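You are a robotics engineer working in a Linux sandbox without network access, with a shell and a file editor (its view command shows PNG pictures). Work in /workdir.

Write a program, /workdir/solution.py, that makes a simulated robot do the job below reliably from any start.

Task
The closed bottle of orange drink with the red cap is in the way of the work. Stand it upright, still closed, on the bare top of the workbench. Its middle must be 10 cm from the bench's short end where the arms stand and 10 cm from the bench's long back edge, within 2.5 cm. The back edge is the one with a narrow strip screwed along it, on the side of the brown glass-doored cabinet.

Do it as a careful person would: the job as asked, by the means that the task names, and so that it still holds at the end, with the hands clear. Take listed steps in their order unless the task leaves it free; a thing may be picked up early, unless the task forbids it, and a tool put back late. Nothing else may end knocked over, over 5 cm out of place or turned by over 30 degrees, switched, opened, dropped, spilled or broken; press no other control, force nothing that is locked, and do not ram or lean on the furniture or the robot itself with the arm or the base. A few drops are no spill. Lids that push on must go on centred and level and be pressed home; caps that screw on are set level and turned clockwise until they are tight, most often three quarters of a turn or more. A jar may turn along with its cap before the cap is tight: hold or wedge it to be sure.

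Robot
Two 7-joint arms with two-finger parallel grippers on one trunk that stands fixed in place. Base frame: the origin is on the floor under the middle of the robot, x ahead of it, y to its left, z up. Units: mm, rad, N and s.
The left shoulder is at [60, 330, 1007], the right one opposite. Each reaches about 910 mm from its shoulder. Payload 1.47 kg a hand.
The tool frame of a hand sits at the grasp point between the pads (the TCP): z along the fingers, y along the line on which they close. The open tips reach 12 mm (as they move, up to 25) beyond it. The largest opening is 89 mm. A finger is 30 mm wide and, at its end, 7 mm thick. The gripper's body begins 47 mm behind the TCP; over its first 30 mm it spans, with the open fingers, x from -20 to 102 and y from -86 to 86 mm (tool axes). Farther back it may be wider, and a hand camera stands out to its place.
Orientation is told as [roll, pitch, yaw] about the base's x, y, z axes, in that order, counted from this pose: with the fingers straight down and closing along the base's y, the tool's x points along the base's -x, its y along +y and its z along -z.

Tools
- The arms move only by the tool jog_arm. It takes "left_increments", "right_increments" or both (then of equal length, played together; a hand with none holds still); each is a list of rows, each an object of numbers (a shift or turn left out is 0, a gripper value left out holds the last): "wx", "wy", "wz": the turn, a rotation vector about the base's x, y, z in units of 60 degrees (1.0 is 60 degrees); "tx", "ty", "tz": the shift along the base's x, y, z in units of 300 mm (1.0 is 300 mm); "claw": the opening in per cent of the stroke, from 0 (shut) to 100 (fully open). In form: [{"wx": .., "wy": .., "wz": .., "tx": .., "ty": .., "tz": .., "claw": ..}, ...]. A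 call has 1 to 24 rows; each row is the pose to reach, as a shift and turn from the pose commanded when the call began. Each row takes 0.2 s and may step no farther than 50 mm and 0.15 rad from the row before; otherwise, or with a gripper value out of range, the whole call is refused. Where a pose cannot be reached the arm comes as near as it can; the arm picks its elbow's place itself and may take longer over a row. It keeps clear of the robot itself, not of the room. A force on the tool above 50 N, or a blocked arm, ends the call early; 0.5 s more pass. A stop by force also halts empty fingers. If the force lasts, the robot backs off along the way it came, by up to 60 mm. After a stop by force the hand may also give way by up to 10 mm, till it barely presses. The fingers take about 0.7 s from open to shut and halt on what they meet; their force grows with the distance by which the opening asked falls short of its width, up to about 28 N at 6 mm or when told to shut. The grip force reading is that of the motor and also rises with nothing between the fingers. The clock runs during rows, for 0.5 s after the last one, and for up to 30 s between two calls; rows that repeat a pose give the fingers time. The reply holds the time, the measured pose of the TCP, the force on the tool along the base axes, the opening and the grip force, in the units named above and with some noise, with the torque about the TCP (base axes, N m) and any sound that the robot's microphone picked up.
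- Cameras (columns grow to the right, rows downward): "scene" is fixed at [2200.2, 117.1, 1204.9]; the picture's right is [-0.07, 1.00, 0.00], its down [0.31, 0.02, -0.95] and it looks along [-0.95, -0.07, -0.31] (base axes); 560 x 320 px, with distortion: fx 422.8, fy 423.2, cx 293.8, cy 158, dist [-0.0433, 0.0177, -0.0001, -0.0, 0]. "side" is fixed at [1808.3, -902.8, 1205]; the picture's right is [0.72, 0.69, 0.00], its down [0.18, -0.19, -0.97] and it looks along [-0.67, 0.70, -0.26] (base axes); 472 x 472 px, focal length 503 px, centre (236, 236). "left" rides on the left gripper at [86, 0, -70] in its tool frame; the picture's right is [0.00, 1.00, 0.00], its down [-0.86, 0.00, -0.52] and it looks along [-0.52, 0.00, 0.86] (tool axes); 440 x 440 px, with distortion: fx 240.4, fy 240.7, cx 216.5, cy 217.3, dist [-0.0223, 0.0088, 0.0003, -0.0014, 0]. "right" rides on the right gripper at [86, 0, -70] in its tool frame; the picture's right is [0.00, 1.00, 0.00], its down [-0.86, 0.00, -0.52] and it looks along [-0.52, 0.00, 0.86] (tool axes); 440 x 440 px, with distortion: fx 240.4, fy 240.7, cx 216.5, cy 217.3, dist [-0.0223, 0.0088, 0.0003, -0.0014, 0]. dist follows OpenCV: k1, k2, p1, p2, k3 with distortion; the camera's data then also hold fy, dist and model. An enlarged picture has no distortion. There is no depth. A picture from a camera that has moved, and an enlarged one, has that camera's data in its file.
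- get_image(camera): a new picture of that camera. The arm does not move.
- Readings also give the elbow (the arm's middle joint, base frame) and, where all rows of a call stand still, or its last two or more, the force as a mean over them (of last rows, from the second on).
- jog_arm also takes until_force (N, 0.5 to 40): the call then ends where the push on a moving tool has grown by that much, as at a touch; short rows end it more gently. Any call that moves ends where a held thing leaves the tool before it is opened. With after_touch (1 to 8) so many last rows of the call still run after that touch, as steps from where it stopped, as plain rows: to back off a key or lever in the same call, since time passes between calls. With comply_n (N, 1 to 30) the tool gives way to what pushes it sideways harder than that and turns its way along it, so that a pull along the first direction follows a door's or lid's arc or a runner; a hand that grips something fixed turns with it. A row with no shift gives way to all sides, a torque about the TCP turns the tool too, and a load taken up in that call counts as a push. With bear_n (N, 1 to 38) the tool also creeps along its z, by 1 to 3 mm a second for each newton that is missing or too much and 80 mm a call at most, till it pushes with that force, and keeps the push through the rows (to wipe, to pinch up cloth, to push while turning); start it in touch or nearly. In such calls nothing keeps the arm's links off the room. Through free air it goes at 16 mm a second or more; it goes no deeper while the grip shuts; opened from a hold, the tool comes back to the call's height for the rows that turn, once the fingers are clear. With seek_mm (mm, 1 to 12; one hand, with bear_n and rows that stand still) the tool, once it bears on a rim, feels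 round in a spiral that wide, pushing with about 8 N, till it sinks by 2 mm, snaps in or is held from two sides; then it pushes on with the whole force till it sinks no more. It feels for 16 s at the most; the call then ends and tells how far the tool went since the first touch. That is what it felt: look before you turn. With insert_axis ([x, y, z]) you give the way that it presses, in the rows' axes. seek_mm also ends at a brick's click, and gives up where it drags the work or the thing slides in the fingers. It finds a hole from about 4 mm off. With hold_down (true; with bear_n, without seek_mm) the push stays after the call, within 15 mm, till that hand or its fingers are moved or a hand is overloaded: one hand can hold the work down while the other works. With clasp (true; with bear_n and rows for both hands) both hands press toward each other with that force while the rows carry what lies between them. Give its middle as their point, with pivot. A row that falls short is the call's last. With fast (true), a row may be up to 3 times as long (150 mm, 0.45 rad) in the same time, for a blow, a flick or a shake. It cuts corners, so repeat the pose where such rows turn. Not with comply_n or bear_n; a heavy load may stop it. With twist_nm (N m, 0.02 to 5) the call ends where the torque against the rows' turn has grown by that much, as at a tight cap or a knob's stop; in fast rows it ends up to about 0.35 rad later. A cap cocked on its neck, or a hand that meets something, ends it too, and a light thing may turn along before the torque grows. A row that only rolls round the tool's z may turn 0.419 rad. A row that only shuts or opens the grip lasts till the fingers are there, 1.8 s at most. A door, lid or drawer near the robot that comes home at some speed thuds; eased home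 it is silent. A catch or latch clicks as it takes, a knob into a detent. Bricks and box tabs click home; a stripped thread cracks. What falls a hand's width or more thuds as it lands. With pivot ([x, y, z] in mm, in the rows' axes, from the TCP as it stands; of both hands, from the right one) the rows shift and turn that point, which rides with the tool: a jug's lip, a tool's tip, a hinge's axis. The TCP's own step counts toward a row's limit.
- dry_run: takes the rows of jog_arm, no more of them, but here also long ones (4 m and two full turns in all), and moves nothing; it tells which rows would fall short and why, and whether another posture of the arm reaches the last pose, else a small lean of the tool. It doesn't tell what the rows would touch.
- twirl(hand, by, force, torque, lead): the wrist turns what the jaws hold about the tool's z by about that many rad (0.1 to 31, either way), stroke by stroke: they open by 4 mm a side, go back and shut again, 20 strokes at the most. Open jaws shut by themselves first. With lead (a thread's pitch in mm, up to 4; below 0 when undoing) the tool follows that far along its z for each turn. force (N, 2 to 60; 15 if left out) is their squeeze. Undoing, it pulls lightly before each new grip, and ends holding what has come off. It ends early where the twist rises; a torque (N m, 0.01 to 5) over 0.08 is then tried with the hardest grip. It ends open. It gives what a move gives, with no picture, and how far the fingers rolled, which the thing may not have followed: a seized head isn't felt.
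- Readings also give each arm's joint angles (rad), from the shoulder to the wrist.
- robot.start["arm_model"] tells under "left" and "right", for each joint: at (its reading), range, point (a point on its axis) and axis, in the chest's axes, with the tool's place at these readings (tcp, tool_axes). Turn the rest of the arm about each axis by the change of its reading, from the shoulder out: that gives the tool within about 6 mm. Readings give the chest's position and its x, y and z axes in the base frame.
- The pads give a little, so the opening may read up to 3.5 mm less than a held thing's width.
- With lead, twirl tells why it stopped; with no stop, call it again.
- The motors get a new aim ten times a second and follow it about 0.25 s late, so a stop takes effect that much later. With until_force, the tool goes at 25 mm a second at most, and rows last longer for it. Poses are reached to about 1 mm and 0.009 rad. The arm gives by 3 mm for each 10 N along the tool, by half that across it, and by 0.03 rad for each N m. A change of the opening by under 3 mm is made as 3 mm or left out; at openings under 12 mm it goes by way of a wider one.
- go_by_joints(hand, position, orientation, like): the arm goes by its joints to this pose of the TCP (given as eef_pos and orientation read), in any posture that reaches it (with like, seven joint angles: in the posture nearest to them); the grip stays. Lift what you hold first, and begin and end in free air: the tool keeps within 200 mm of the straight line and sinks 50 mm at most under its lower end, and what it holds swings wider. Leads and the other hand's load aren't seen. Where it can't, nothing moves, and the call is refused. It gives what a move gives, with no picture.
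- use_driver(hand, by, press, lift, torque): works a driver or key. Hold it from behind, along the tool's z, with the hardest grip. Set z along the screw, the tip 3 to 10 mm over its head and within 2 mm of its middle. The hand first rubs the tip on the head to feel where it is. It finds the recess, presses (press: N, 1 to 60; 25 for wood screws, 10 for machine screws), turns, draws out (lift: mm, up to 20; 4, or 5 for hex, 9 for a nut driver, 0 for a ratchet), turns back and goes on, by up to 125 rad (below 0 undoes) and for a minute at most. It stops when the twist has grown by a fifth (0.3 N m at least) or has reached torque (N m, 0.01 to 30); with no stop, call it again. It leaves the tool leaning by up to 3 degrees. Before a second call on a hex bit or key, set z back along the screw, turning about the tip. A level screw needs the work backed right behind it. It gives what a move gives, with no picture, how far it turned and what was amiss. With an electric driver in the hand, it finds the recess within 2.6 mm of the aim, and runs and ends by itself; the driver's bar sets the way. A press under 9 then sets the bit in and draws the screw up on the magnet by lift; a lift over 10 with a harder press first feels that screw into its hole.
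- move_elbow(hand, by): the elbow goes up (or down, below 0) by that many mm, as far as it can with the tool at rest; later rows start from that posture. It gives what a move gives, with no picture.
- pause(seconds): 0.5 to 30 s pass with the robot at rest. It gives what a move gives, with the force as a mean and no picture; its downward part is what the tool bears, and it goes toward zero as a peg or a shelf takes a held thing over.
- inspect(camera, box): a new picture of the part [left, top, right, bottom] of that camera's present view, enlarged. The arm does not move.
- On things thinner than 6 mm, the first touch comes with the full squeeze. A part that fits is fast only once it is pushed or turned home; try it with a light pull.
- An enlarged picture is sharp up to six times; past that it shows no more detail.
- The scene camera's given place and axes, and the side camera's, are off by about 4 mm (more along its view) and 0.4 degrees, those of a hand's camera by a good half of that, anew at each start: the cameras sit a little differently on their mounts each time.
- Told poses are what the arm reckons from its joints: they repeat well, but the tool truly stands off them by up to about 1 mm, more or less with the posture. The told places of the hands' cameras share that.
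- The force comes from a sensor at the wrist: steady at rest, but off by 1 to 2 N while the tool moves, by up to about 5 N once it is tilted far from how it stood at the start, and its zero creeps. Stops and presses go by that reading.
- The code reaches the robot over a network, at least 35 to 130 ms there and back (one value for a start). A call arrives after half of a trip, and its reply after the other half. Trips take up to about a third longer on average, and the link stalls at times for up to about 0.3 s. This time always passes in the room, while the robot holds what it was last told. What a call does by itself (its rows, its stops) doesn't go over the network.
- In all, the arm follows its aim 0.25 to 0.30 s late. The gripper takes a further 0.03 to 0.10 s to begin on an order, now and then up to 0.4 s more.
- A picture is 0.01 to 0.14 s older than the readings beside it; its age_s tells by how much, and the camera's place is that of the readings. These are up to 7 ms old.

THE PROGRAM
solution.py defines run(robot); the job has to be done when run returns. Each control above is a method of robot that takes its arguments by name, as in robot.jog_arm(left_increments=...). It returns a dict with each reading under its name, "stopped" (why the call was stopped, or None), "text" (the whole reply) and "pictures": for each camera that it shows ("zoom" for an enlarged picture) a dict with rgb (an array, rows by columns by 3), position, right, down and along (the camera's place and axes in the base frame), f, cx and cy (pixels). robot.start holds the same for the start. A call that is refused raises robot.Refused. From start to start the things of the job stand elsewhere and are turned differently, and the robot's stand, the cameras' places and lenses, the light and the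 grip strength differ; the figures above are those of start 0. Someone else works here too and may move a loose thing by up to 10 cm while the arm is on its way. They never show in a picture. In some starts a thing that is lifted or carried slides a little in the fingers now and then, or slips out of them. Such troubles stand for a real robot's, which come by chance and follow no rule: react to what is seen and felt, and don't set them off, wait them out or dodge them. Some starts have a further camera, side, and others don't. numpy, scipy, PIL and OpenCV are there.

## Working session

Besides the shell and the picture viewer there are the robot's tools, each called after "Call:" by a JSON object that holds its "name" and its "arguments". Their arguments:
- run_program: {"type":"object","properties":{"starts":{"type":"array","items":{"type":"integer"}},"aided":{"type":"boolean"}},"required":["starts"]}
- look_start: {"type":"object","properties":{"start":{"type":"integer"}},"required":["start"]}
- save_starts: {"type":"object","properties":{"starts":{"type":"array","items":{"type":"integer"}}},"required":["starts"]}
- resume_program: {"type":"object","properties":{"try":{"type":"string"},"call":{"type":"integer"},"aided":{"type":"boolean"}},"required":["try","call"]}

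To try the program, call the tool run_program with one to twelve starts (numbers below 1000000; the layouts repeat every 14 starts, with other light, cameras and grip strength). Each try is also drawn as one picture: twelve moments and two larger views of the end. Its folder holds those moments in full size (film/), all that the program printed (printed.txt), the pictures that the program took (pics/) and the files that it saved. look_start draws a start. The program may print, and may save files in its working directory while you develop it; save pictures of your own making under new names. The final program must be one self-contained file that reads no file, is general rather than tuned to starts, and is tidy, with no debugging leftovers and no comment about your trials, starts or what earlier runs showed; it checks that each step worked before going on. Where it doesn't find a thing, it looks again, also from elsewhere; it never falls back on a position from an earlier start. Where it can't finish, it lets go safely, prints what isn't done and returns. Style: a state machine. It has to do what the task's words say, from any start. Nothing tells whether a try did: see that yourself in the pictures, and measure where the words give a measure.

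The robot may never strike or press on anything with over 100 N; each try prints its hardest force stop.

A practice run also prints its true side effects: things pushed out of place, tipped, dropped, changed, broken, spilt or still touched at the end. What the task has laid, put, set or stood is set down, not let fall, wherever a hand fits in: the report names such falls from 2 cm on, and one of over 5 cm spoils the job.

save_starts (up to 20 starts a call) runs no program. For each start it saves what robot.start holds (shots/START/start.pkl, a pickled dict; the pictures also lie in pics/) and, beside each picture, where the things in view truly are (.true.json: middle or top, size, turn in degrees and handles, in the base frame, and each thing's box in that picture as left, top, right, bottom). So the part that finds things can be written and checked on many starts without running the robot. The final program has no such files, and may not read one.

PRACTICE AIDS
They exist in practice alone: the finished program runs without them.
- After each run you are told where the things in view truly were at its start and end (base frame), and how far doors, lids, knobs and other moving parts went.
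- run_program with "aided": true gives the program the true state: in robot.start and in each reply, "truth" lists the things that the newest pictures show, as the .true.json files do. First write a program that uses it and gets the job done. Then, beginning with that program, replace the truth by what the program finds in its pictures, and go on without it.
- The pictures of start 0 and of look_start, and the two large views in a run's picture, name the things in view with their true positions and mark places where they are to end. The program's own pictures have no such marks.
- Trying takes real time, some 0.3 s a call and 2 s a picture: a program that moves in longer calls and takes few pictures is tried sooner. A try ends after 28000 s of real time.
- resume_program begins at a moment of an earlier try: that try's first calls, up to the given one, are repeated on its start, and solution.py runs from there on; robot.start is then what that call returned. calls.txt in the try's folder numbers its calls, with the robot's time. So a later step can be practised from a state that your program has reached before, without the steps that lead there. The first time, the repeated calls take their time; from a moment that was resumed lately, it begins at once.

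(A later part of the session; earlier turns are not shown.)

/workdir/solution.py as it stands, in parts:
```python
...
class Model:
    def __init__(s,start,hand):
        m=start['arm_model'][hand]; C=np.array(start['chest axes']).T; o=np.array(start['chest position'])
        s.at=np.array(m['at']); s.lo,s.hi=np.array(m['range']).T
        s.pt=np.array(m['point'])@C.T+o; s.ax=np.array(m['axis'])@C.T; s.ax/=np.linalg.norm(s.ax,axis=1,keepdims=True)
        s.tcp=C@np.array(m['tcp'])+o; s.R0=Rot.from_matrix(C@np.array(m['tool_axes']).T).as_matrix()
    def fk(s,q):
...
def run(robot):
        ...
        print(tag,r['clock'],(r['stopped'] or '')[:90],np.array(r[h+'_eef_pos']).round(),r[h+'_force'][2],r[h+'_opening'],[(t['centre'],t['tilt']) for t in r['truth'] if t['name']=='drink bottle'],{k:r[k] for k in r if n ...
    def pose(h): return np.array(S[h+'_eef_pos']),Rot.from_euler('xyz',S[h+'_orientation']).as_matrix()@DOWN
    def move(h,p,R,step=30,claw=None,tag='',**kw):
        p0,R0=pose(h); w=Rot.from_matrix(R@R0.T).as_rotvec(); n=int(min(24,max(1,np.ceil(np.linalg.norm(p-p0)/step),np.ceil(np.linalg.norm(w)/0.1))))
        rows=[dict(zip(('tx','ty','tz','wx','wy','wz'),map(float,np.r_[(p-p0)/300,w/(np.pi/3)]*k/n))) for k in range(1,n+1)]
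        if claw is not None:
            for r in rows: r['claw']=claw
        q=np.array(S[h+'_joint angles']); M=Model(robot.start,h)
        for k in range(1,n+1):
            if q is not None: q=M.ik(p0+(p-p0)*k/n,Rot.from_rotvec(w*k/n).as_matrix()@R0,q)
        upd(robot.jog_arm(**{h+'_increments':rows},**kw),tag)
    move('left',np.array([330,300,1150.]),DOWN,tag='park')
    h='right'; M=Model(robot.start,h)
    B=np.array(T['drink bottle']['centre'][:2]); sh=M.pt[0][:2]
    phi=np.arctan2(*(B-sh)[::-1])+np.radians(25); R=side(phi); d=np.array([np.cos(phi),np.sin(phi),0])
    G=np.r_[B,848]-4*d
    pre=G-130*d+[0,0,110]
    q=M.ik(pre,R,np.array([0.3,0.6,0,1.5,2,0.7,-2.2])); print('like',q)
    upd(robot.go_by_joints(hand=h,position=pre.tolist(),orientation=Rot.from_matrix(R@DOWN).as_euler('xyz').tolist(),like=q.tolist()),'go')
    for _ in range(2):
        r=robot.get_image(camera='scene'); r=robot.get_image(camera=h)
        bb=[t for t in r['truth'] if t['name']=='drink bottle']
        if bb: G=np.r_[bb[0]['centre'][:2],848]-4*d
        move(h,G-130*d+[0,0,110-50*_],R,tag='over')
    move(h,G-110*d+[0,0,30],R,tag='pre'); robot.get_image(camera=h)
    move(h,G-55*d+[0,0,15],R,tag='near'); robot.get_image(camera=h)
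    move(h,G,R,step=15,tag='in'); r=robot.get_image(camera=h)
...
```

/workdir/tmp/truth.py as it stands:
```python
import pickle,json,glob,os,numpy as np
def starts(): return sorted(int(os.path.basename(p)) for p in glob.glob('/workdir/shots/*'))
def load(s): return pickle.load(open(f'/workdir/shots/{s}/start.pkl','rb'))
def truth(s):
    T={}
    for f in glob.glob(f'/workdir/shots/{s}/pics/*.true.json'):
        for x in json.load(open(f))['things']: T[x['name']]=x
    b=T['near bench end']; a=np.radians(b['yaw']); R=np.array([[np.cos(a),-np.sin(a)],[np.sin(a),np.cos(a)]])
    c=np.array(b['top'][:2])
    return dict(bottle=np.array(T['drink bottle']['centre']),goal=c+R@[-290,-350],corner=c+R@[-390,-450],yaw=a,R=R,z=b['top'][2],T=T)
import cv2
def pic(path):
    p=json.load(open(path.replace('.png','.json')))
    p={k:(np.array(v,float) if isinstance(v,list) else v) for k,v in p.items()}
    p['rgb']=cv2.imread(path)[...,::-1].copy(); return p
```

View /workdir/tmp/m.png

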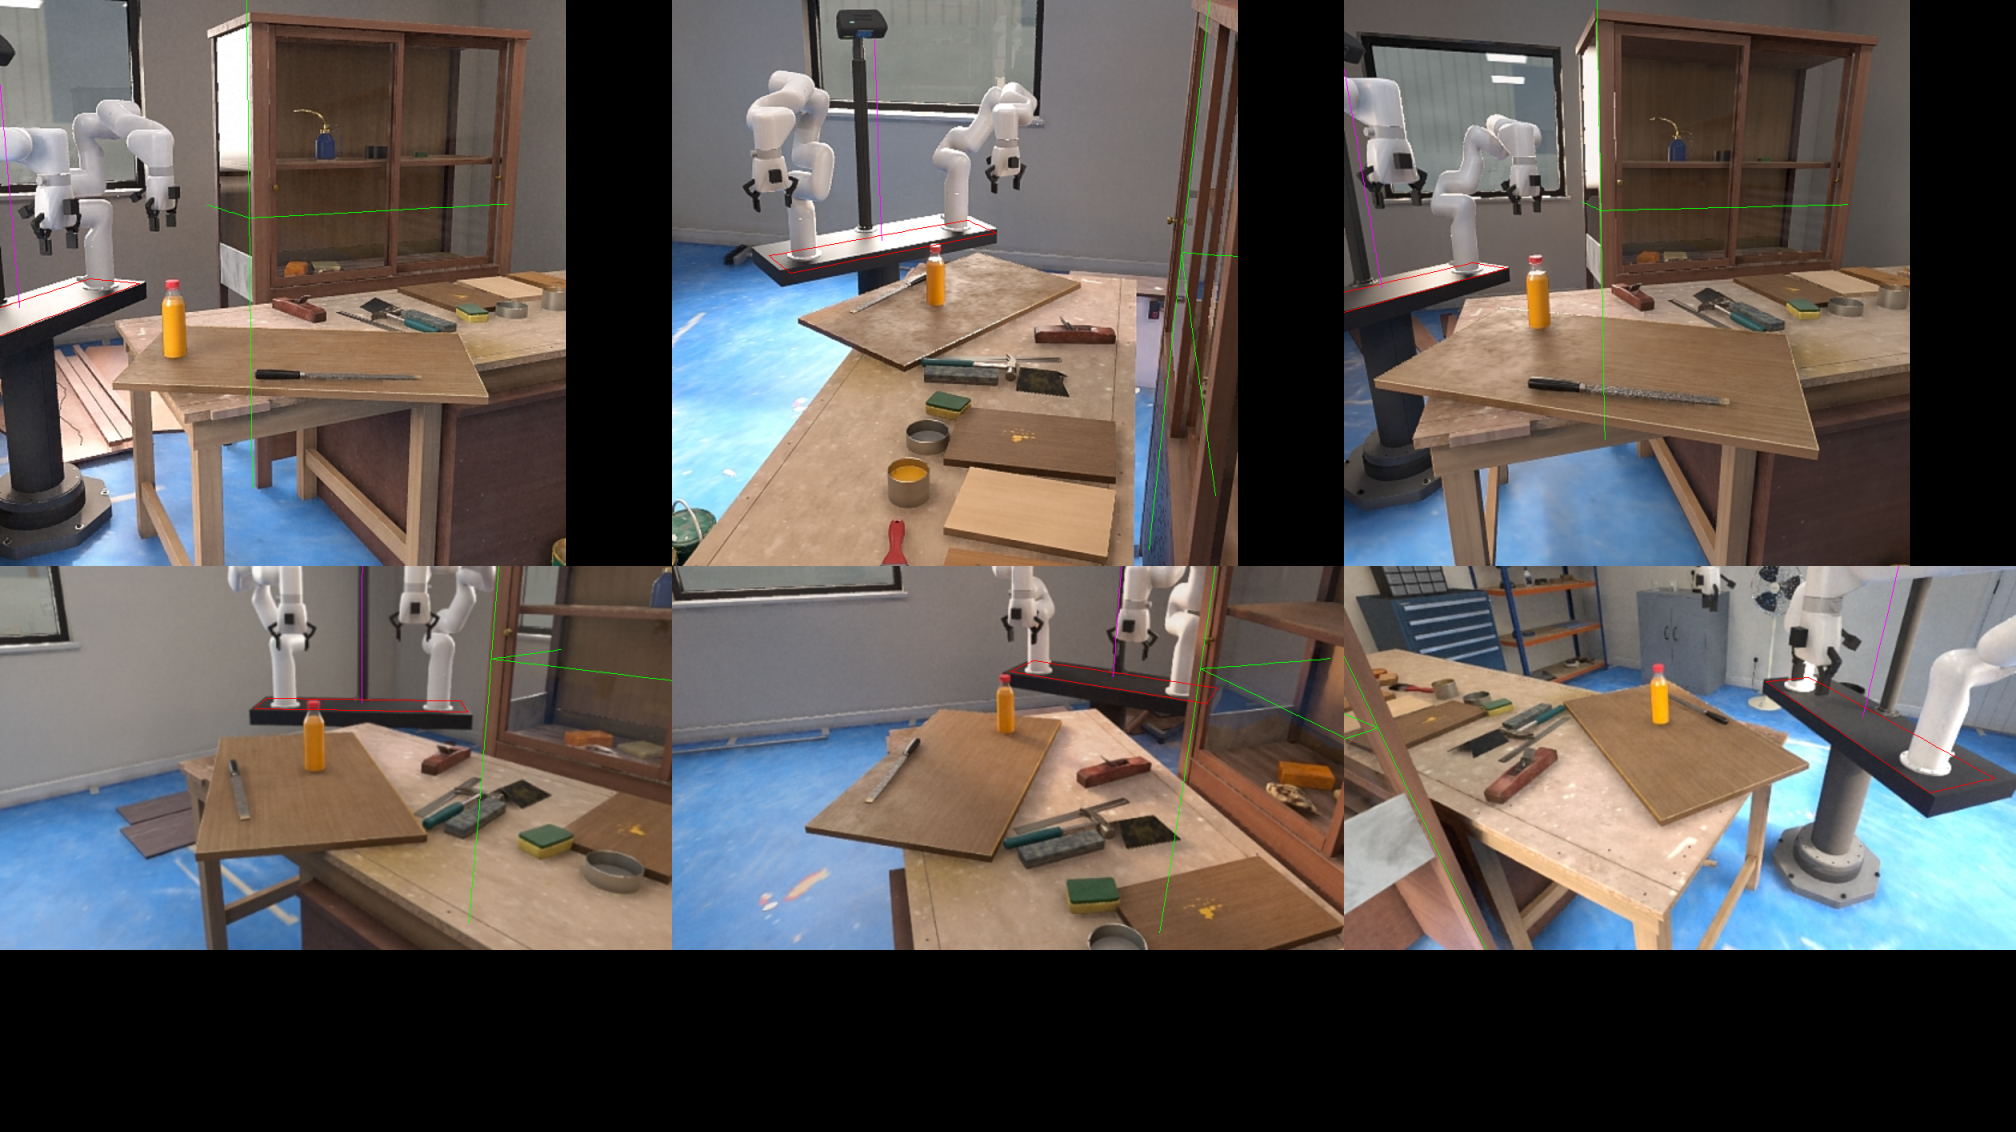

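```bash
cd /workdir; mkdir -p parts; cat > parts/a_head.py <<'E'
"""Stand the bottle of orange drink on the workbench, 10 cm from its near end and its back edge.

The program is a state machine (class Job). It finds the bench's corner and the bottle in its
pictures, takes the bottle from the side, carries it low, sets it down by touch and checks it.

Lengths are in mm and angles in rad, in the robot's base frame unless said otherwise.
A hand pose is (x, y, z, heading, pitch): the fingers point along the heading and `pitch` below
level, they close along a level line, and the hand's camera is on top.
"""
from itertools import product

import cv2
import numpy as np
from scipy.optimize import least_squares
from scipy.spatial.transform import Rotation

DEG = np.pi / 180
UP = np.array([0.0, 0.0, 1.0])

# The furniture. Bench coordinates are (distance from the back edge, distance from the near end).
BENCH_HEIGHT = 720.0
BENCH_WIDTH = 780.0
STRIP_WIDTH = 52.0
PANEL_THICKNESS = 18.0
CABINET_CORNER = (-80.0, 460.0)
GOAL = (100.0, 100.0)

# The bottle.
BOTTLE_HEIGHT = 191.0
BOTTLE_RADIUS = 29.0
CAP_RADIUS = 16.7
CAP_HEIGHT = 19.0           # with the red ring under it

# Handling.
GRIP_HEIGHT = 105.0         # over the bottle's foot: above its middle of mass, below its shoulder
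GRIP_PITCH = 15 * DEG
GRIP_SHORT = 4.0            # the grasp point stays this far short of the bottle's axis
CARRY_HEIGHT = 28.0         # of the foot, over the panel
FREE_HEIGHT = BENCH_HEIGHT + PANEL_THICKNESS + BOTTLE_HEIGHT + 12   # nothing on the bench is higher
GOAL_TOLERANCE = 12.0       # half of what the job allows


class Trouble(Exception):
    """A step did not go as it should."""


def wrap(angle):
    return (angle + np.pi) % (2 * np.pi) - np.pi


def level(heading):
    """The level unit vector(s) with this heading."""
    return np.stack([np.cos(heading), np.sin(heading), np.zeros_like(heading)], axis=-1)


def heading_of(vector):
    return np.arctan2(vector[..., 1], vector[..., 0])


def tool_axes(heading, pitch):
    """The tool's x, y and z axes as columns; takes numbers or arrays."""
    ahead, pitch = level(heading), np.asarray(pitch)[..., None]
    x = np.sin(pitch) * ahead + np.cos(pitch) * UP
    z = np.cos(pitch) * ahead - np.sin(pitch) * UP
    return np.stack([x, np.cross(z, x), z], axis=-1)


class Bench:
    """The corner between the back edge and the near end, and the near end's direction."""

    def __init__(self, corner, yaw):
        self.corner, self.yaw = np.asarray(corner, float), yaw
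        self.axes = np.array([[np.cos(yaw), np.sin(yaw)], [-np.sin(yaw), np.cos(yaw)]])

    def point(self, x, y, height=0.0):
        """Bench coordinates to the base frame."""
        flat = np.stack(np.broadcast_arrays(x, y), axis=-1) @ self.axes + self.corner
        return np.concatenate([flat, np.full_like(flat[..., :1], BENCH_HEIGHT + height)], axis=-1)

    def coordinates(self, points):
        return (points[..., :2] - self.corner) @ self.axes.T
E
cat > parts/c_arm.py <<'E'


# ---------------------------------------------------------------------------------------- the arms

class Arm:
    """One arm: its readings, a model of its joints and links, and its moves."""

    FINGERS_DOWN = np.diag([-1.0, 1.0, -1.0])       # the tool axes at orientation [0, 0, 0]
    # Balls that cover the hand (tool frame) and, with the links', the whole arm.
    HAND_BALLS = np.array([[0, 0, -120], [0, 52, -50], [0, -52, -50], [0, 48, 0], [0, -48, 0],
                           [95, 0, -80], [-42, 0, -90]], float)
    RADII = np.array([80, 80, 65, 65, 60, 55, 55, 38, 38, 20, 20, 32, 24], float)
    LINKS = 6

    def __init__(self, robot, name):
        self.robot, self.name, self.readings = robot, name, dict(robot.start)
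        self.side = 1 if name == "left" else -1
        model = robot.start["arm_model"][name]
        chest, chest_axes = np.array(robot.start["chest position"]), np.array(robot.start["chest axes"])
        self.model_joints = np.array(model["at"])
        self.lowest, self.highest = np.array(model["range"]).T
        self.model_points = np.array(model["point"]) @ chest_axes + chest
        self.model_axes = np.array(model["axis"]) @ chest_axes
        self.model_tcp = np.array(model["tcp"]) @ chest_axes + chest
        self.model_tool = (np.array(model["tool_axes"]) @ chest_axes).T
        self.shoulder = self.model_points[0]

    # Readings

    def reading(self, name):
        return np.array(self.readings[f"{self.name}_{name}"], float)

    @property
    def joints(self):
        return self.reading("joint angles")

    @property
    def axes(self):
        return Rotation.from_euler("xyz", self.reading("orientation")).as_matrix() @ self.FINGERS_DOWN

    @property
    def pose(self):
        x, y, z = self.axes.T
        return np.r_[self.reading("eef_pos"), np.arctan2(y[0], -y[1]), np.arctan2(-z[2], x[2])]

    def weigh(self):
        """The upward force on the tool, at rest."""
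        self.call("pause", seconds=0.5)
        return self.reading("mean force")[2]

    # The model; its methods work on many postures (rows of joint angles) at once

    def chain(self, joints):
        """The joints' points and axes, the TCP and the tool axes."""
        turn, shift = np.tile(np.eye(3), (len(joints), 1, 1)), np.zeros((len(joints), 3))
        points, axes = [], []
        for point, axis, angle in zip(self.model_points, self.model_axes, (joints - self.model_joints).T):
            points.append(turn @ point + shift)
            axes.append(turn @ axis)
            turn = turn @ Rotation.from_rotvec(np.outer(angle, axis)).as_matrix()
            shift = points[-1] - turn @ point
        return np.stack(points, 1), np.stack(axes, 1), turn @ self.model_tcp + shift, turn @ self.model_tool

    def solve(self, poses, joints, rounds):
        """Reach the poses by the least joint motion, as the arm does. Gives the postures and their
        ease: 1 or more is comfortable, 0 or less is out of reach, stretched or at a joint's limit."""
        wanted = tool_axes(poses[:, 3], poses[:, 4])
        for _ in range(rounds):
            points, axes, tcp, tool = self.chain(joints)
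            miss = np.c_[(poses[:, :3] - tcp) / 300, Rotation.from_matrix(wanted @ tool.mT).as_rotvec()]
            jacobian = np.concatenate([np.cross(axes, tcp[:, None] - points) / 300, axes], axis=2).mT
            square = jacobian @ jacobian.mT
            change = (jacobian.mT @ np.linalg.solve(square + 1e-3 * np.eye(6), miss[..., None]))[..., 0]
            change /= np.maximum(1, np.abs(change).max(axis=1, keepdims=True) / 0.4)
            joints = np.clip(joints + change, self.lowest, self.highest)
        to_limit = np.minimum(joints - self.lowest, self.highest - joints).min(axis=1)
        mobility = np.sqrt(np.abs(np.linalg.eigvalsh(square)[:, 0]))
        ease = np.minimum.reduce([(to_limit - 0.08) / 0.35, (joints[:, 3] - 0.5) / 0.5, (mobility - 0.03) / 0.15])
        return joints, np.where(np.abs(miss).max(axis=1) < 0.01, ease, -1.0)

    def postures(self, poses):
        """Several postures for each pose: the pose's index, the joint angles and their ease."""
        seeds = np.array([[-0.6 * swing, 0.2, swing, 1.9, wrist, 0.6, -wrist]
                          for swing, wrist in product((-0.8, 0.0, 0.8), (-2.0, 0.0, 2.0))])
        index = np.repeat(np.arange(len(poses)), len(seeds))
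        joints = np.tile(seeds, (len(poses), 1))
        joints[:, 0] += heading_of(poses[index, :3] - self.shoulder) * self.model_axes[0, 2]
        return (index, *self.solve(poses[index], joints, 30))

    def balls(self, joints):
        points, _, tcp, tool = self.chain(joints)
        elbow, wrist = points[:, 3], points[:, 4]
        links = [(self.shoulder + elbow) / 2, elbow, (2 * elbow + wrist) / 3, (elbow + 2 * wrist) / 3,
                 wrist, points[:, 6]]
        return np.concatenate([np.stack(links, 1), tcp[:, None] + self.HAND_BALLS @ tool.mT], axis=1)

    # Moves

    def call(self, control, **arguments):
        try:
            reply = getattr(self.robot, control)(**arguments)
        except self.robot.Refused as refusal:
            raise Trouble(f"{control} was refused: {refusal}") from refusal
        self.readings.update(reply)
        return reply["stopped"]

    def jog(self, pose, step, **options):
        """Go straight toward a pose in rows of `step` mm. Gives the reason for a stop, or None."""
        while True:
            here, axes = self.pose, self.axes
            change = pose - here
            change[3] = wrap(change[3])
            count = int(max(np.linalg.norm(change[:3]) / step, np.abs(change[3:]).sum() / 0.1)) + 1
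            rows = []
            for share in np.arange(1, min(count, 24) + 1) / count:
                turn = Rotation.from_matrix(tool_axes(*(here + share * change)[3:]) @ axes.T).as_rotvec()
                values = np.r_[share * change[:3] / 300, turn / (60 * DEG)]
                rows.append(dict(zip(("tx", "ty", "tz", "wx", "wy", "wz"), values.tolist())))
            stopped = self.call("jog_arm", **{f"{self.name}_increments": rows}, **options)
            if stopped or count <= 24:
                return stopped
            if np.linalg.norm(self.pose[:3] - here[:3] - change[:3] * 24 / count) > 10:
                return "it fell short"

    def move(self, pose, step=30.0):
        """Go straight to a pose and check that the hand got there."""
        stopped = self.jog(pose, step)
        miss = pose - self.pose
        if stopped or np.linalg.norm(miss[:3]) > 6 or np.abs(wrap(miss[3:])).max() > 3 * DEG:
            raise Trouble(f"the {self.name} hand did not get to its place: {stopped or 'it fell short'}")

    def swing(self, joints):
        """Go to a posture by the joints, in short legs so that the arm keeps to the way checked."""
        legs = int(np.abs(joints - self.joints).max() / 1.3) + 1
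        way = np.linspace(self.joints, joints, legs + 1)[1:]
        for via, tcp, tool in zip(way, *self.chain(way)[2:]):
            orientation = Rotation.from_matrix(tool @ self.FINGERS_DOWN).as_euler("xyz")
            stopped = self.call("go_by_joints", hand=self.name, position=tcp.tolist(),
                                orientation=orientation.tolist(), like=via.tolist())
            if stopped or np.abs(self.joints - via).max() > 0.4:
                raise Trouble(f"the {self.name} arm did not get to its posture: {stopped or 'it chose another'}")

    def set_claw(self, per_cent):
        """Open or shut the fingers; gives the opening."""
        self.call("jog_arm", **{f"{self.name}_increments": [{"claw": per_cent}]})
        return self.reading("opening")


class Planner:
    """Chooses postures and ways that keep the arms in reach and clear of the room and each other."""

    def __init__(self, arms):
        self.arms, self.bench = arms, None

    def other(self, arm):
        return next(each for each in self.arms if each is not arm)

    def clearance(self, arm, joints, floor, hand_floor):
        """The least gap of each posture to the robot itself, the cabinet and two heights:
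        `floor` for the links and `hand_floor` for the hand."""
        balls = arm.balls(joints)
        other = self.other(arm)
        to_other = np.linalg.norm(balls[:, :, None] - other.balls(other.joints[None]), axis=-1) - Arm.RADII
        to_mast = np.linalg.norm(balls[..., :2] - (-90, 0), axis=-1) - 30
        gaps = [to_other.min(axis=-1), to_mast,
                balls[..., 2] - np.where(np.arange(len(Arm.RADII)) < Arm.LINKS, floor, hand_floor)]
        for each in self.arms:
            offset = balls - each.shoulder
            offset[..., 2] = np.maximum(offset[..., 2], 0)
            to_column = np.linalg.norm(offset, axis=-1) - 65
            if each is arm:
                to_column[:, :3] = np.inf
            gaps.append(to_column)
        if self.bench is not None:
            outside = (self.bench.coordinates(balls) - CABINET_CORNER) * (1, -1)
            gaps.append(np.linalg.norm(np.maximum(outside, 0), axis=-1))
        return (np.minimum.reduce(gaps) - Arm.RADII).min(axis=1)

    def way_is_free(self, arm, start, end):
        """Whether the arm can swing between two postures above everything on the bench."""
        gaps = self.clearance(arm, np.linspace(start, end, 30), FREE_HEIGHT, FREE_HEIGHT)
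        return gaps.min() >= min(10, gaps[0] - 3, gaps[-1] - 3)

    def home(self, arm):
        """A pose in front of the arm's own shoulder, out of the other arm's way."""
        return np.array([350, 330 * arm.side, 1130, 0, 75 * DEG])

    def route(self, arm, joints):
        """The postures to pass on the way to this one, or None."""
        ends = arm.chain(np.array([arm.joints, joints]))[2]
        stops = np.array([self.home(arm)] + [np.r_[end[:2], 1130, heading_of(end - arm.shoulder), pitch]
                                             for end, pitch in product(ends, (30 * DEG, 70 * DEG))])
        _, vias, ease = arm.postures(stops)
        vias = vias[(ease > 0) & (self.clearance(arm, vias, FREE_HEIGHT, FREE_HEIGHT) > 10)]
        detours = np.abs(vias - arm.joints).sum(axis=1) + np.abs(vias - joints).sum(axis=1)
        for route in [[joints]] + [[via, joints] for via in vias[np.argsort(detours)]]:
            if all(self.way_is_free(arm, *leg) for leg in zip([arm.joints] + route, route)):
                return route
        return None

    def travel(self, arm, poses, merits=None):
        """Swing the arm to the best of these poses."""
        poses = np.atleast_2d(poses)
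        index, joints, ease = arm.postures(poses)
        ease = np.minimum(ease, self.clearance(arm, joints, FREE_HEIGHT, FREE_HEIGHT) / 40)
        worth = np.minimum(ease, 1) - 0.05 * np.abs(joints - arm.joints).sum(axis=1)
        if merits is not None:
            worth += merits[index]
        for best in [k for k in np.argsort(-worth) if ease[k] > 0.1][:12]:
            route = self.route(arm, joints[best])
            if route is not None:
                for posture in route:
                    arm.swing(posture)
                return
        raise Trouble(f"the {arm.name} arm has no free way to its place")
E
cat > tmp/collect.py <<'E'

def run(robot):
    np.set_printoptions(precision=2,suppress=True,linewidth=200)
    arms=[Arm(robot,'left'),Arm(robot,'right')]; P=Planner(arms)
    T={t['name']:t for t in robot.start['truth']}; b=T['near bench end']; a=np.radians(b['yaw'])
    B=Bench(b['top'][:2],a); B=Bench(B.point(-390,-450)[:2],a)
    order=sorted(arms,key=lambda a:a.side*a.pose[1])
    for arm in order:
        p=arm.pose; p[2]=max(p[2],1080); arm.move(p,45)
        P.travel(arm,np.array([390,220*arm.side,1130,10*DEG*arm.side,85*DEG])); robot.get_image(camera=arm.name); print(arm.name,arm.joints,arm.readings['clock'])
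        arm.move(np.array([470,220*arm.side,1130,10*DEG*arm.side,40*DEG])); robot.get_image(camera=arm.name); print(arm.name,arm.joints,arm.readings['clock'])
    P.bench=B
    arm=min(arms,key=lambda a:np.linalg.norm(B.point(100,100)-a.shoulder))
    P.travel(P.other(arm),P.home(P.other(arm)))
    for spot in ((230,90),(90,230)):
        cam=B.point(*spot,380); poses=[];mer=[]
        for h,pt in product(np.arange(-90,91,15)*DEG+heading_of(cam-arm.shoulder),np.arange(25,106,10)*DEG):
            R=tool_axes(h,pt); poses.append(np.r_[cam-R@[86,0,-70],h,pt])
            pts=np.concatenate([B.point(np.linspace(-30,300,12),-30),B.point(-30,np.linspace(-30,400,12))])
            d=(pts-cam)@R; z=d@[-.52,0,.86]; x=d[:,1]/z; y=d@[-.86,0,-.52]/z
            mer.append(3*np.mean((z>0)&(abs(x)<.85)&(y>-.85)&(y<.65)&((y<.1)|(abs(x)<.3))))
        P.travel(arm,np.array(poses),np.array(mer)); robot.get_image(camera=arm.name); print(arm.name,arm.pose,arm.joints,arm.readings['clock'],max(mer))
E
cat > tmp/fake.py <<'E'
"""Kinematic stand-in for the robot, to check planned ways against the true cabinet offline."""
import sys; sys.path.insert(0,'/workdir/tmp')
from truth import *
from scipy.spatial.transform import Rotation
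class Fake:
    class Refused(Exception): pass
    def __init__(s,S,start,bench):
        s.S=S; s.start=dict(start); s.r=dict(start); s.arms={n:S.Arm(s,n) for n in('left','right')}; s.bench=bench; s.log=[]; s.gap=1e9; s.low=1e9
    def setq(s,n,q):
        a=s.arms[n]; _,_,p,R=a.chain(q[None]); s.r[n+'_joint angles']=q; s.r[n+'_eef_pos']=p[0]; s.r[n+'_orientation']=Rotation.from_matrix(R[0]@a.FINGERS_DOWN).as_euler('xyz')
        b=a.balls(q[None])[0]; o=(s.bench.coordinates(b)-(-100,490))*(1,-1); s.gap=min(s.gap,(np.linalg.norm(np.maximum(o,0),axis=-1)-a.RADII).min())
    def go_by_joints(s,hand,position,orientation,like):
        for q in np.linspace(s.r[hand+'_joint angles'],like,15): s.setq(hand,q)
        s.log.append('go'); return dict(s.r)
    def jog_arm(s,**k):
        for n in('left','right'):
            rows=k.get(n+'_increments')
            if not rows: continue
            a=s.arms[n]; a.readings=s.r; p0,R0=a.pose[:3],a.axes; q=a.joints
            for w in rows:
                R=Rotation.from_rotvec(np.array([w.get(c,0) for c in('wx','wy','wz')])*np.pi/3).as_matrix()@R0; x,y,z=R.T
                pose=np.r_[p0+300*np.array([w.get(c,0) for c in('tx','ty','tz')]),np.arctan2(y[0],-y[1]),np.arctan2(-z[2],x[2])]
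                q=a.solve(pose[None],q[None],5)[0][0]; s.setq(n,q)
        s.log.append('jog'); return dict(s.r)
    def get_image(s,camera): return {}
E
cat parts/a_head.py parts/c_arm.py tmp/collect.py > solution.py; python3 - <<'E'
import sys,time,io,contextlib; sys.path[:0]=['/workdir','/workdir/tmp']
from fake import *; import solution as S
for s in starts():
    d=load(s);t=truth(s); d['truth']=list(t['T'].values()); f=Fake(S,d,S.Bench(t['corner'],t['yaw'])); t0=time.time(); o=io.StringIO()
    try:
        with contextlib.redirect_stdout(o): S.run(f)
    except S.Trouble as e: print('TROUBLE',e)
    print(s,round(f.gap),len(f.log),round(time.time()-t0,1))
    if s in (0,6,11): print(o.getvalue())
E
```

```text
0 175 13 0.4
left [ 1.11 -0.58 -0.51  2.03 -0.34  1.57  0.83] 0.0
left [ 0.9  -0.73 -0.33  2.47 -1.04  0.92  1.23] 0.0
right [ 1.11 -0.59 -0.51  2.03 -0.34  1.57  0.83] 0.0
right [ 0.9  -0.73 -0.33  2.47 -1.04  0.92  1.23] 0.0
left [ 403.44  -25.33 1022.77   -0.5     1.48] [ 0.99 -0.01 -0.18  1.91 -0.03  1.16  0.33] 0.0 2.875
left [ 394.    128.09 1022.77    0.08    1.48] [ 0.7  -0.35 -0.11  2.25 -0.1   1.18  0.71] 0.0 2.875

1 221 13 0.4
2 175 13 0.4
3 175 12 0.5
4 188 13 0.4
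5 208 13 0.5
6 247 12 0.4
right [ 0.26 -0.48  0.07  2.05 -0.01  1.5   0.49] 0.0
right [ 0.08 -0.73  0.26  2.54 -0.42  0.57  0.79] 0.0
left [-0.18 -0.53  0.37  2.04  0.16  1.51  0.32] 0.0
left [-0.25 -0.83  0.54  2.55  0.06  0.52  0.44] 0.0
left [ 353.72  317.36 1022.77    0.29    1.48] [-0.44 -0.78  0.38  2.5   0.26  1.31  0.07] 0.0 2.875
left [ 236.83  420.8  1022.77    0.84    1.48] [-0.47 -1.11  0.02  2.68 -0.01  1.49  0.38] 0.0 2.875

7 208 13 0.5
8 175 13 0.5
9 149 13 0.4
10 221 13 0.5
TROUBLE the left arm has no free way to its place
11 485 11 0.4
left [ 1.11 -0.58 -0.51  2.03 -0.34  1.57  0.83] 0.0
left [ 0.9  -0.73 -0.33  2.47 -1.05  0.92  1.23] 0.0
right [-0.26 -0.55  0.42  2.04  0.19  1.52  0.29] 0.0
right [-0.3  -0.85  0.58  2.55  0.15  0.53  0.38] 0.0
left [723.56 324.18 993.33   0.54   0.96] [ 0.27  0.33 -0.22  1.75 -0.48  0.61  0.96] 0.0 2.875

12 205 13 0.5
13 148 13 0.5
14 175 13 0.5
15 221 13 0.5
16 175 13 0.4
17 175 13 0.5
18 269 13 0.5
19 208 13 0.5
20 265 12 0.4
21 208 13 0.5
22 175 13 0.5
23 149 13 0.5
24 221 13 0.5
TROUBLE the left arm has no free way to its place
25 485 11 0.4
26 257 13 0.5
27 221 13 0.5
34 265 12 0.4
TROUBLE the left arm has no free way to its place
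39 485 11 0.4
48 265 12 0.4
TROUBLE the left arm has no free way to its place
53 485 11 0.4
62 265 12 0.4
TROUBLE the left arm has no free way to its place
67 485 11 0.4
```

```bash
cd /workdir && ls && ls parts tmp runs && cat parts/a_head.py && cat parts/c_arm.py
```

```text
parts
pics
runs
shots
solution.py
start0
tmp
parts:
a_head.py
c_arm.py

runs:
002_start1
003_start6
004_start11
006_start0
007_start0
007_start1
007_start2
007_start5
008_start10
008_start12
008_start13
008_start14
008_start15
008_start16
008_start17
008_start18
008_start3
008_start4
008_start7
008_start8

tmp:
capcal.py
collect.py
fake.py
geo.py
kin.py
m.png
m_left.png
m_right.png
m_scene.png
m_side.png
mont.py
truth.py
"""Stand the bottle of orange drink on the workbench, 10 cm from its near end and its back edge.

The program is a state machine (class Job). It finds the bench's corner and the bottle in its
pictures, takes the bottle from the side, carries it low, sets it down by touch and checks it.

Lengths are in mm and angles in rad, in the robot's base frame unless said otherwise.
A hand pose is (x, y, z, heading, pitch): the fingers point along the heading and `pitch` below
level, they close along a level line, and the hand's camera is on top.
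"""
from itertools import product

import cv2
import numpy as np
from scipy.optimize import least_squares
from scipy.spatial.transform import Rotation

DEG = np.pi / 180
UP = np.array([0.0, 0.0, 1.0])

# The furniture. Bench coordinates are (distance from the back edge, distance from the near end).
BENCH_HEIGHT = 720.0
BENCH_WIDTH = 780.0
STRIP_WIDTH = 52.0
PANEL_THICKNESS = 18.0
CABINET_CORNER = (-80.0, 460.0)
GOAL = (100.0, 100.0)

# The bottle.
BOTTLE_HEIGHT = 191.0
BOTTLE_RADIUS = 29.0
CAP_RADIUS = 16.7
CAP_HEIGHT = 19.0           # with the red ring under it

# Handling.
GRIP_HEIGHT = 105.0         # over the bottle's foot: above its middle of mass, below its shoulder
GRIP_PITCH = 15 * DEG
GRIP_SHORT = 4.0            # the grasp point stays this far short of the bottle's axis
CARRY_HEIGHT = 28.0         # of the foot, over the panel
FREE_HEIGHT = BENCH_HEIGHT + PANEL_THICKNESS + BOTTLE_HEIGHT + 12   # nothing on the bench is higher
GOAL_TOLERANCE = 12.0       # half of what the job allows


class Trouble(Exception):
    """A step did not go as it should."""


def wrap(angle):
    return (angle + np.pi) % (2 * np.pi) - np.pi


def level(heading):
    """The level unit vector(s) with this heading."""
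    return np.stack([np.cos(heading), np.sin(heading), np.zeros_like(heading)], axis=-1)


def heading_of(vector):
    return np.arctan2(vector[..., 1], vector[..., 0])


def tool_axes(heading, pitch):
    """The tool's x, y and z axes as columns; takes numbers or arrays."""
    ahead, pitch = level(heading), np.asarray(pitch)[..., None]
    x = np.sin(pitch) * ahead + np.cos(pitch) * UP
    z = np.cos(pitch) * ahead - np.sin(pitch) * UP
    return np.stack([x, np.cross(z, x), z], axis=-1)


class Bench:
    """The corner between the back edge and the near end, and the near end's direction."""

    def __init__(self, corner, yaw):
        self.corner, self.yaw = np.asarray(corner, float), yaw
        self.axes = np.array([[np.cos(yaw), np.sin(yaw)], [-np.sin(yaw), np.cos(yaw)]])

    def point(self, x, y, height=0.0):
        """Bench coordinates to the base frame."""
        flat = np.stack(np.broadcast_arrays(x, y), axis=-1) @ self.axes + self.corner
        return np.concatenate([flat, np.full_like(flat[..., :1], BENCH_HEIGHT + height)], axis=-1)

    def coordinates(self, points):
        return (points[..., :2] - self.corner) @ self.axes.T


# ---------------------------------------------------------------------------------------- the arms

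class Arm:
    """One arm: its readings, a model of its joints and links, and its moves."""

    FINGERS_DOWN = np.diag([-1.0, 1.0, -1.0])       # the tool axes at orientation [0, 0, 0]
    # Balls that cover the hand (tool frame) and, with the links', the whole arm.
    HAND_BALLS = np.array([[0, 0, -120], [0, 52, -50], [0, -52, -50], [0, 48, 0], [0, -48, 0],
                           [95, 0, -80], [-42, 0, -90]], float)
    RADII = np.array([80, 80, 65, 65, 60, 55, 55, 38, 38, 20, 20, 32, 24], float)
    LINKS = 6

    def __init__(self, robot, name):
        self.robot, self.name, self.readings = robot, name, dict(robot.start)
        self.side = 1 if name == "left" else -1
        model = robot.start["arm_model"][name]
        chest, chest_axes = np.array(robot.start["chest position"]), np.array(robot.start["chest axes"])
        self.model_joints = np.array(model["at"])
        self.lowest, self.highest = np.array(model["range"]).T
        self.model_points = np.array(model["point"]) @ chest_axes + chest
        self.model_axes = np.array(model["axis"]) @ chest_axes
        self.model_tcp = np.array(model["tcp"]) @ chest_axes + chest
        self.model_tool = (np.array(model["tool_axes"]) @ chest_axes).T
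        self.shoulder = self.model_points[0]

    # Readings

    def reading(self, name):
        return np.array(self.readings[f"{self.name}_{name}"], float)

    @property
    def joints(self):
        return self.reading("joint angles")

    @property
    def axes(self):
        return Rotation.from_euler("xyz", self.reading("orientation")).as_matrix() @ self.FINGERS_DOWN

    @property
    def pose(self):
        x, y, z = self.axes.T
        return np.r_[self.reading("eef_pos"), np.arctan2(y[0], -y[1]), np.arctan2(-z[2], x[2])]

    def weigh(self):
        """The upward force on the tool, at rest."""
        self.call("pause", seconds=0.5)
        return self.reading("mean force")[2]

    # The model; its methods work on many postures (rows of joint angles) at once

    def chain(self, joints):
        """The joints' points and axes, the TCP and the tool axes."""
        turn, shift = np.tile(np.eye(3), (len(joints), 1, 1)), np.zeros((len(joints), 3))
        points, axes = [], []
        for point, axis, angle in zip(self.model_points, self.model_axes, (joints - self.model_joints).T):
            points.append(turn @ point + shift)
            axes.append(turn @ axis)
            turn = turn @ Rotation.from_rotvec(np.outer(angle, axis)).as_matrix()
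            shift = points[-1] - turn @ point
        return np.stack(points, 1), np.stack(axes, 1), turn @ self.model_tcp + shift, turn @ self.model_tool

    def solve(self, poses, joints, rounds):
        """Reach the poses by the least joint motion, as the arm does. Gives the postures and their
        ease: 1 or more is comfortable, 0 or less is out of reach, stretched or at a joint's limit."""
        wanted = tool_axes(poses[:, 3], poses[:, 4])
        for _ in range(rounds):
            points, axes, tcp, tool = self.chain(joints)
            miss = np.c_[(poses[:, :3] - tcp) / 300, Rotation.from_matrix(wanted @ tool.mT).as_rotvec()]
            jacobian = np.concatenate([np.cross(axes, tcp[:, None] - points) / 300, axes], axis=2).mT
            square = jacobian @ jacobian.mT
            change = (jacobian.mT @ np.linalg.solve(square + 1e-3 * np.eye(6), miss[..., None]))[..., 0]
            change /= np.maximum(1, np.abs(change).max(axis=1, keepdims=True) / 0.4)
            joints = np.clip(joints + change, self.lowest, self.highest)
        to_limit = np.minimum(joints - self.lowest, self.highest - joints).min(axis=1)
        mobility = np.sqrt(np.abs(np.linalg.eigvalsh(square)[:, 0]))
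        ease = np.minimum.reduce([(to_limit - 0.08) / 0.35, (joints[:, 3] - 0.5) / 0.5, (mobility - 0.03) / 0.15])
        return joints, np.where(np.abs(miss).max(axis=1) < 0.01, ease, -1.0)

    def postures(self, poses):
        """Several postures for each pose: the pose's index, the joint angles and their ease."""
        seeds = np.array([[-0.6 * swing, 0.2, swing, 1.9, wrist, 0.6, -wrist]
                          for swing, wrist in product((-0.8, 0.0, 0.8), (-2.0, 0.0, 2.0))])
        index = np.repeat(np.arange(len(poses)), len(seeds))
        joints = np.tile(seeds, (len(poses), 1))
        joints[:, 0] += heading_of(poses[index, :3] - self.shoulder) * self.model_axes[0, 2]
        return (index, *self.solve(poses[index], joints, 30))

    def balls(self, joints):
        points, _, tcp, tool = self.chain(joints)
        elbow, wrist = points[:, 3], points[:, 4]
        links = [(self.shoulder + elbow) / 2, elbow, (2 * elbow + wrist) / 3, (elbow + 2 * wrist) / 3,
                 wrist, points[:, 6]]
        return np.concatenate([np.stack(links, 1), tcp[:, None] + self.HAND_BALLS @ tool.mT], axis=1)

    # Moves

    def call(self, control, **arguments):
        try:
            reply = getattr(self.robot, control)(**arguments)
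        except self.robot.Refused as refusal:
            raise Trouble(f"{control} was refused: {refusal}") from refusal
        self.readings.update(reply)
        return reply["stopped"]

    def jog(self, pose, step, **options):
        """Go straight toward a pose in rows of `step` mm. Gives the reason for a stop, or None."""
        while True:
            here, axes = self.pose, self.axes
            change = pose - here
            change[3] = wrap(change[3])
            count = int(max(np.linalg.norm(change[:3]) / step, np.abs(change[3:]).sum() / 0.1)) + 1
            rows = []
            for share in np.arange(1, min(count, 24) + 1) / count:
                turn = Rotation.from_matrix(tool_axes(*(here + share * change)[3:]) @ axes.T).as_rotvec()
                values = np.r_[share * change[:3] / 300, turn / (60 * DEG)]
                rows.append(dict(zip(("tx", "ty", "tz", "wx", "wy", "wz"), values.tolist())))
            stopped = self.call("jog_arm", **{f"{self.name}_increments": rows}, **options)
            if stopped or count <= 24:
                return stopped
            if np.linalg.norm(self.pose[:3] - here[:3] - change[:3] * 24 / count) > 10:
                return "it fell short"

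    def move(self, pose, step=30.0):
        """Go straight to a pose and check that the hand got there."""
        stopped = self.jog(pose, step)
        miss = pose - self.pose
        if stopped or np.linalg.norm(miss[:3]) > 6 or np.abs(wrap(miss[3:])).max() > 3 * DEG:
            raise Trouble(f"the {self.name} hand did not get to its place: {stopped or 'it fell short'}")

    def swing(self, joints):
        """Go to a posture by the joints, in short legs so that the arm keeps to the way checked."""
        legs = int(np.abs(joints - self.joints).max() / 1.3) + 1
        way = np.linspace(self.joints, joints, legs + 1)[1:]
        for via, tcp, tool in zip(way, *self.chain(way)[2:]):
            orientation = Rotation.from_matrix(tool @ self.FINGERS_DOWN).as_euler("xyz")
            stopped = self.call("go_by_joints", hand=self.name, position=tcp.tolist(),
                                orientation=orientation.tolist(), like=via.tolist())
            if stopped or np.abs(self.joints - via).max() > 0.4:
                raise Trouble(f"the {self.name} arm did not get to its posture: {stopped or 'it chose another'}")

    def set_claw(self, per_cent):
        """Open or shut the fingers; gives the opening."""
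        self.call("jog_arm", **{f"{self.name}_increments": [{"claw": per_cent}]})
        return self.reading("opening")


class Planner:
    """Chooses postures and ways that keep the arms in reach and clear of the room and each other."""

    def __init__(self, arms):
        self.arms, self.bench = arms, None

    def other(self, arm):
        return next(each for each in self.arms if each is not arm)

    def clearance(self, arm, joints, floor, hand_floor):
        """The least gap of each posture to the robot itself, the cabinet and two heights:
        `floor` for the links and `hand_floor` for the hand."""
        balls = arm.balls(joints)
        other = self.other(arm)
        to_other = np.linalg.norm(balls[:, :, None] - other.balls(other.joints[None]), axis=-1) - Arm.RADII
        to_mast = np.linalg.norm(balls[..., :2] - (-90, 0), axis=-1) - 30
        gaps = [to_other.min(axis=-1), to_mast,
                balls[..., 2] - np.where(np.arange(len(Arm.RADII)) < Arm.LINKS, floor, hand_floor)]
        for each in self.arms:
            offset = balls - each.shoulder
            offset[..., 2] = np.maximum(offset[..., 2], 0)
            to_column = np.linalg.norm(offset, axis=-1) - 65
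            if each is arm:
                to_column[:, :3] = np.inf
            gaps.append(to_column)
        if self.bench is not None:
            outside = (self.bench.coordinates(balls) - CABINET_CORNER) * (1, -1)
            gaps.append(np.linalg.norm(np.maximum(outside, 0), axis=-1))
        return (np.minimum.reduce(gaps) - Arm.RADII).min(axis=1)

    def way_is_free(self, arm, start, end):
        """Whether the arm can swing between two postures above everything on the bench."""
        gaps = self.clearance(arm, np.linspace(start, end, 30), FREE_HEIGHT, FREE_HEIGHT)
        return gaps.min() >= min(10, gaps[0] - 3, gaps[-1] - 3)

    def home(self, arm):
        """A pose in front of the arm's own shoulder, out of the other arm's way."""
        return np.array([350, 330 * arm.side, 1130, 0, 75 * DEG])

    def route(self, arm, joints):
        """The postures to pass on the way to this one, or None."""
        ends = arm.chain(np.array([arm.joints, joints]))[2]
        stops = np.array([self.home(arm)] + [np.r_[end[:2], 1130, heading_of(end - arm.shoulder), pitch]
                                             for end, pitch in product(ends, (30 * DEG, 70 * DEG))])
        _, vias, ease = arm.postures(stops)
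        vias = vias[(ease > 0) & (self.clearance(arm, vias, FREE_HEIGHT, FREE_HEIGHT) > 10)]
        detours = np.abs(vias - arm.joints).sum(axis=1) + np.abs(vias - joints).sum(axis=1)
        for route in [[joints]] + [[via, joints] for via in vias[np.argsort(detours)]]:
            if all(self.way_is_free(arm, *leg) for leg in zip([arm.joints] + route, route)):
                return route
        return None

    def travel(self, arm, poses, merits=None):
        """Swing the arm to the best of these poses."""
        poses = np.atleast_2d(poses)
        index, joints, ease = arm.postures(poses)
        ease = np.minimum(ease, self.clearance(arm, joints, FREE_HEIGHT, FREE_HEIGHT) / 40)
        worth = np.minimum(ease, 1) - 0.05 * np.abs(joints - arm.joints).sum(axis=1)
        if merits is not None:
            worth += merits[index]
        for best in [k for k in np.argsort(-worth) if ease[k] > 0.1][:12]:
            route = self.route(arm, joints[best])
            if route is not None:
                for posture in route:
                    arm.swing(posture)
                return
        raise Trouble(f"the {arm.name} arm has no free way to its place")
```

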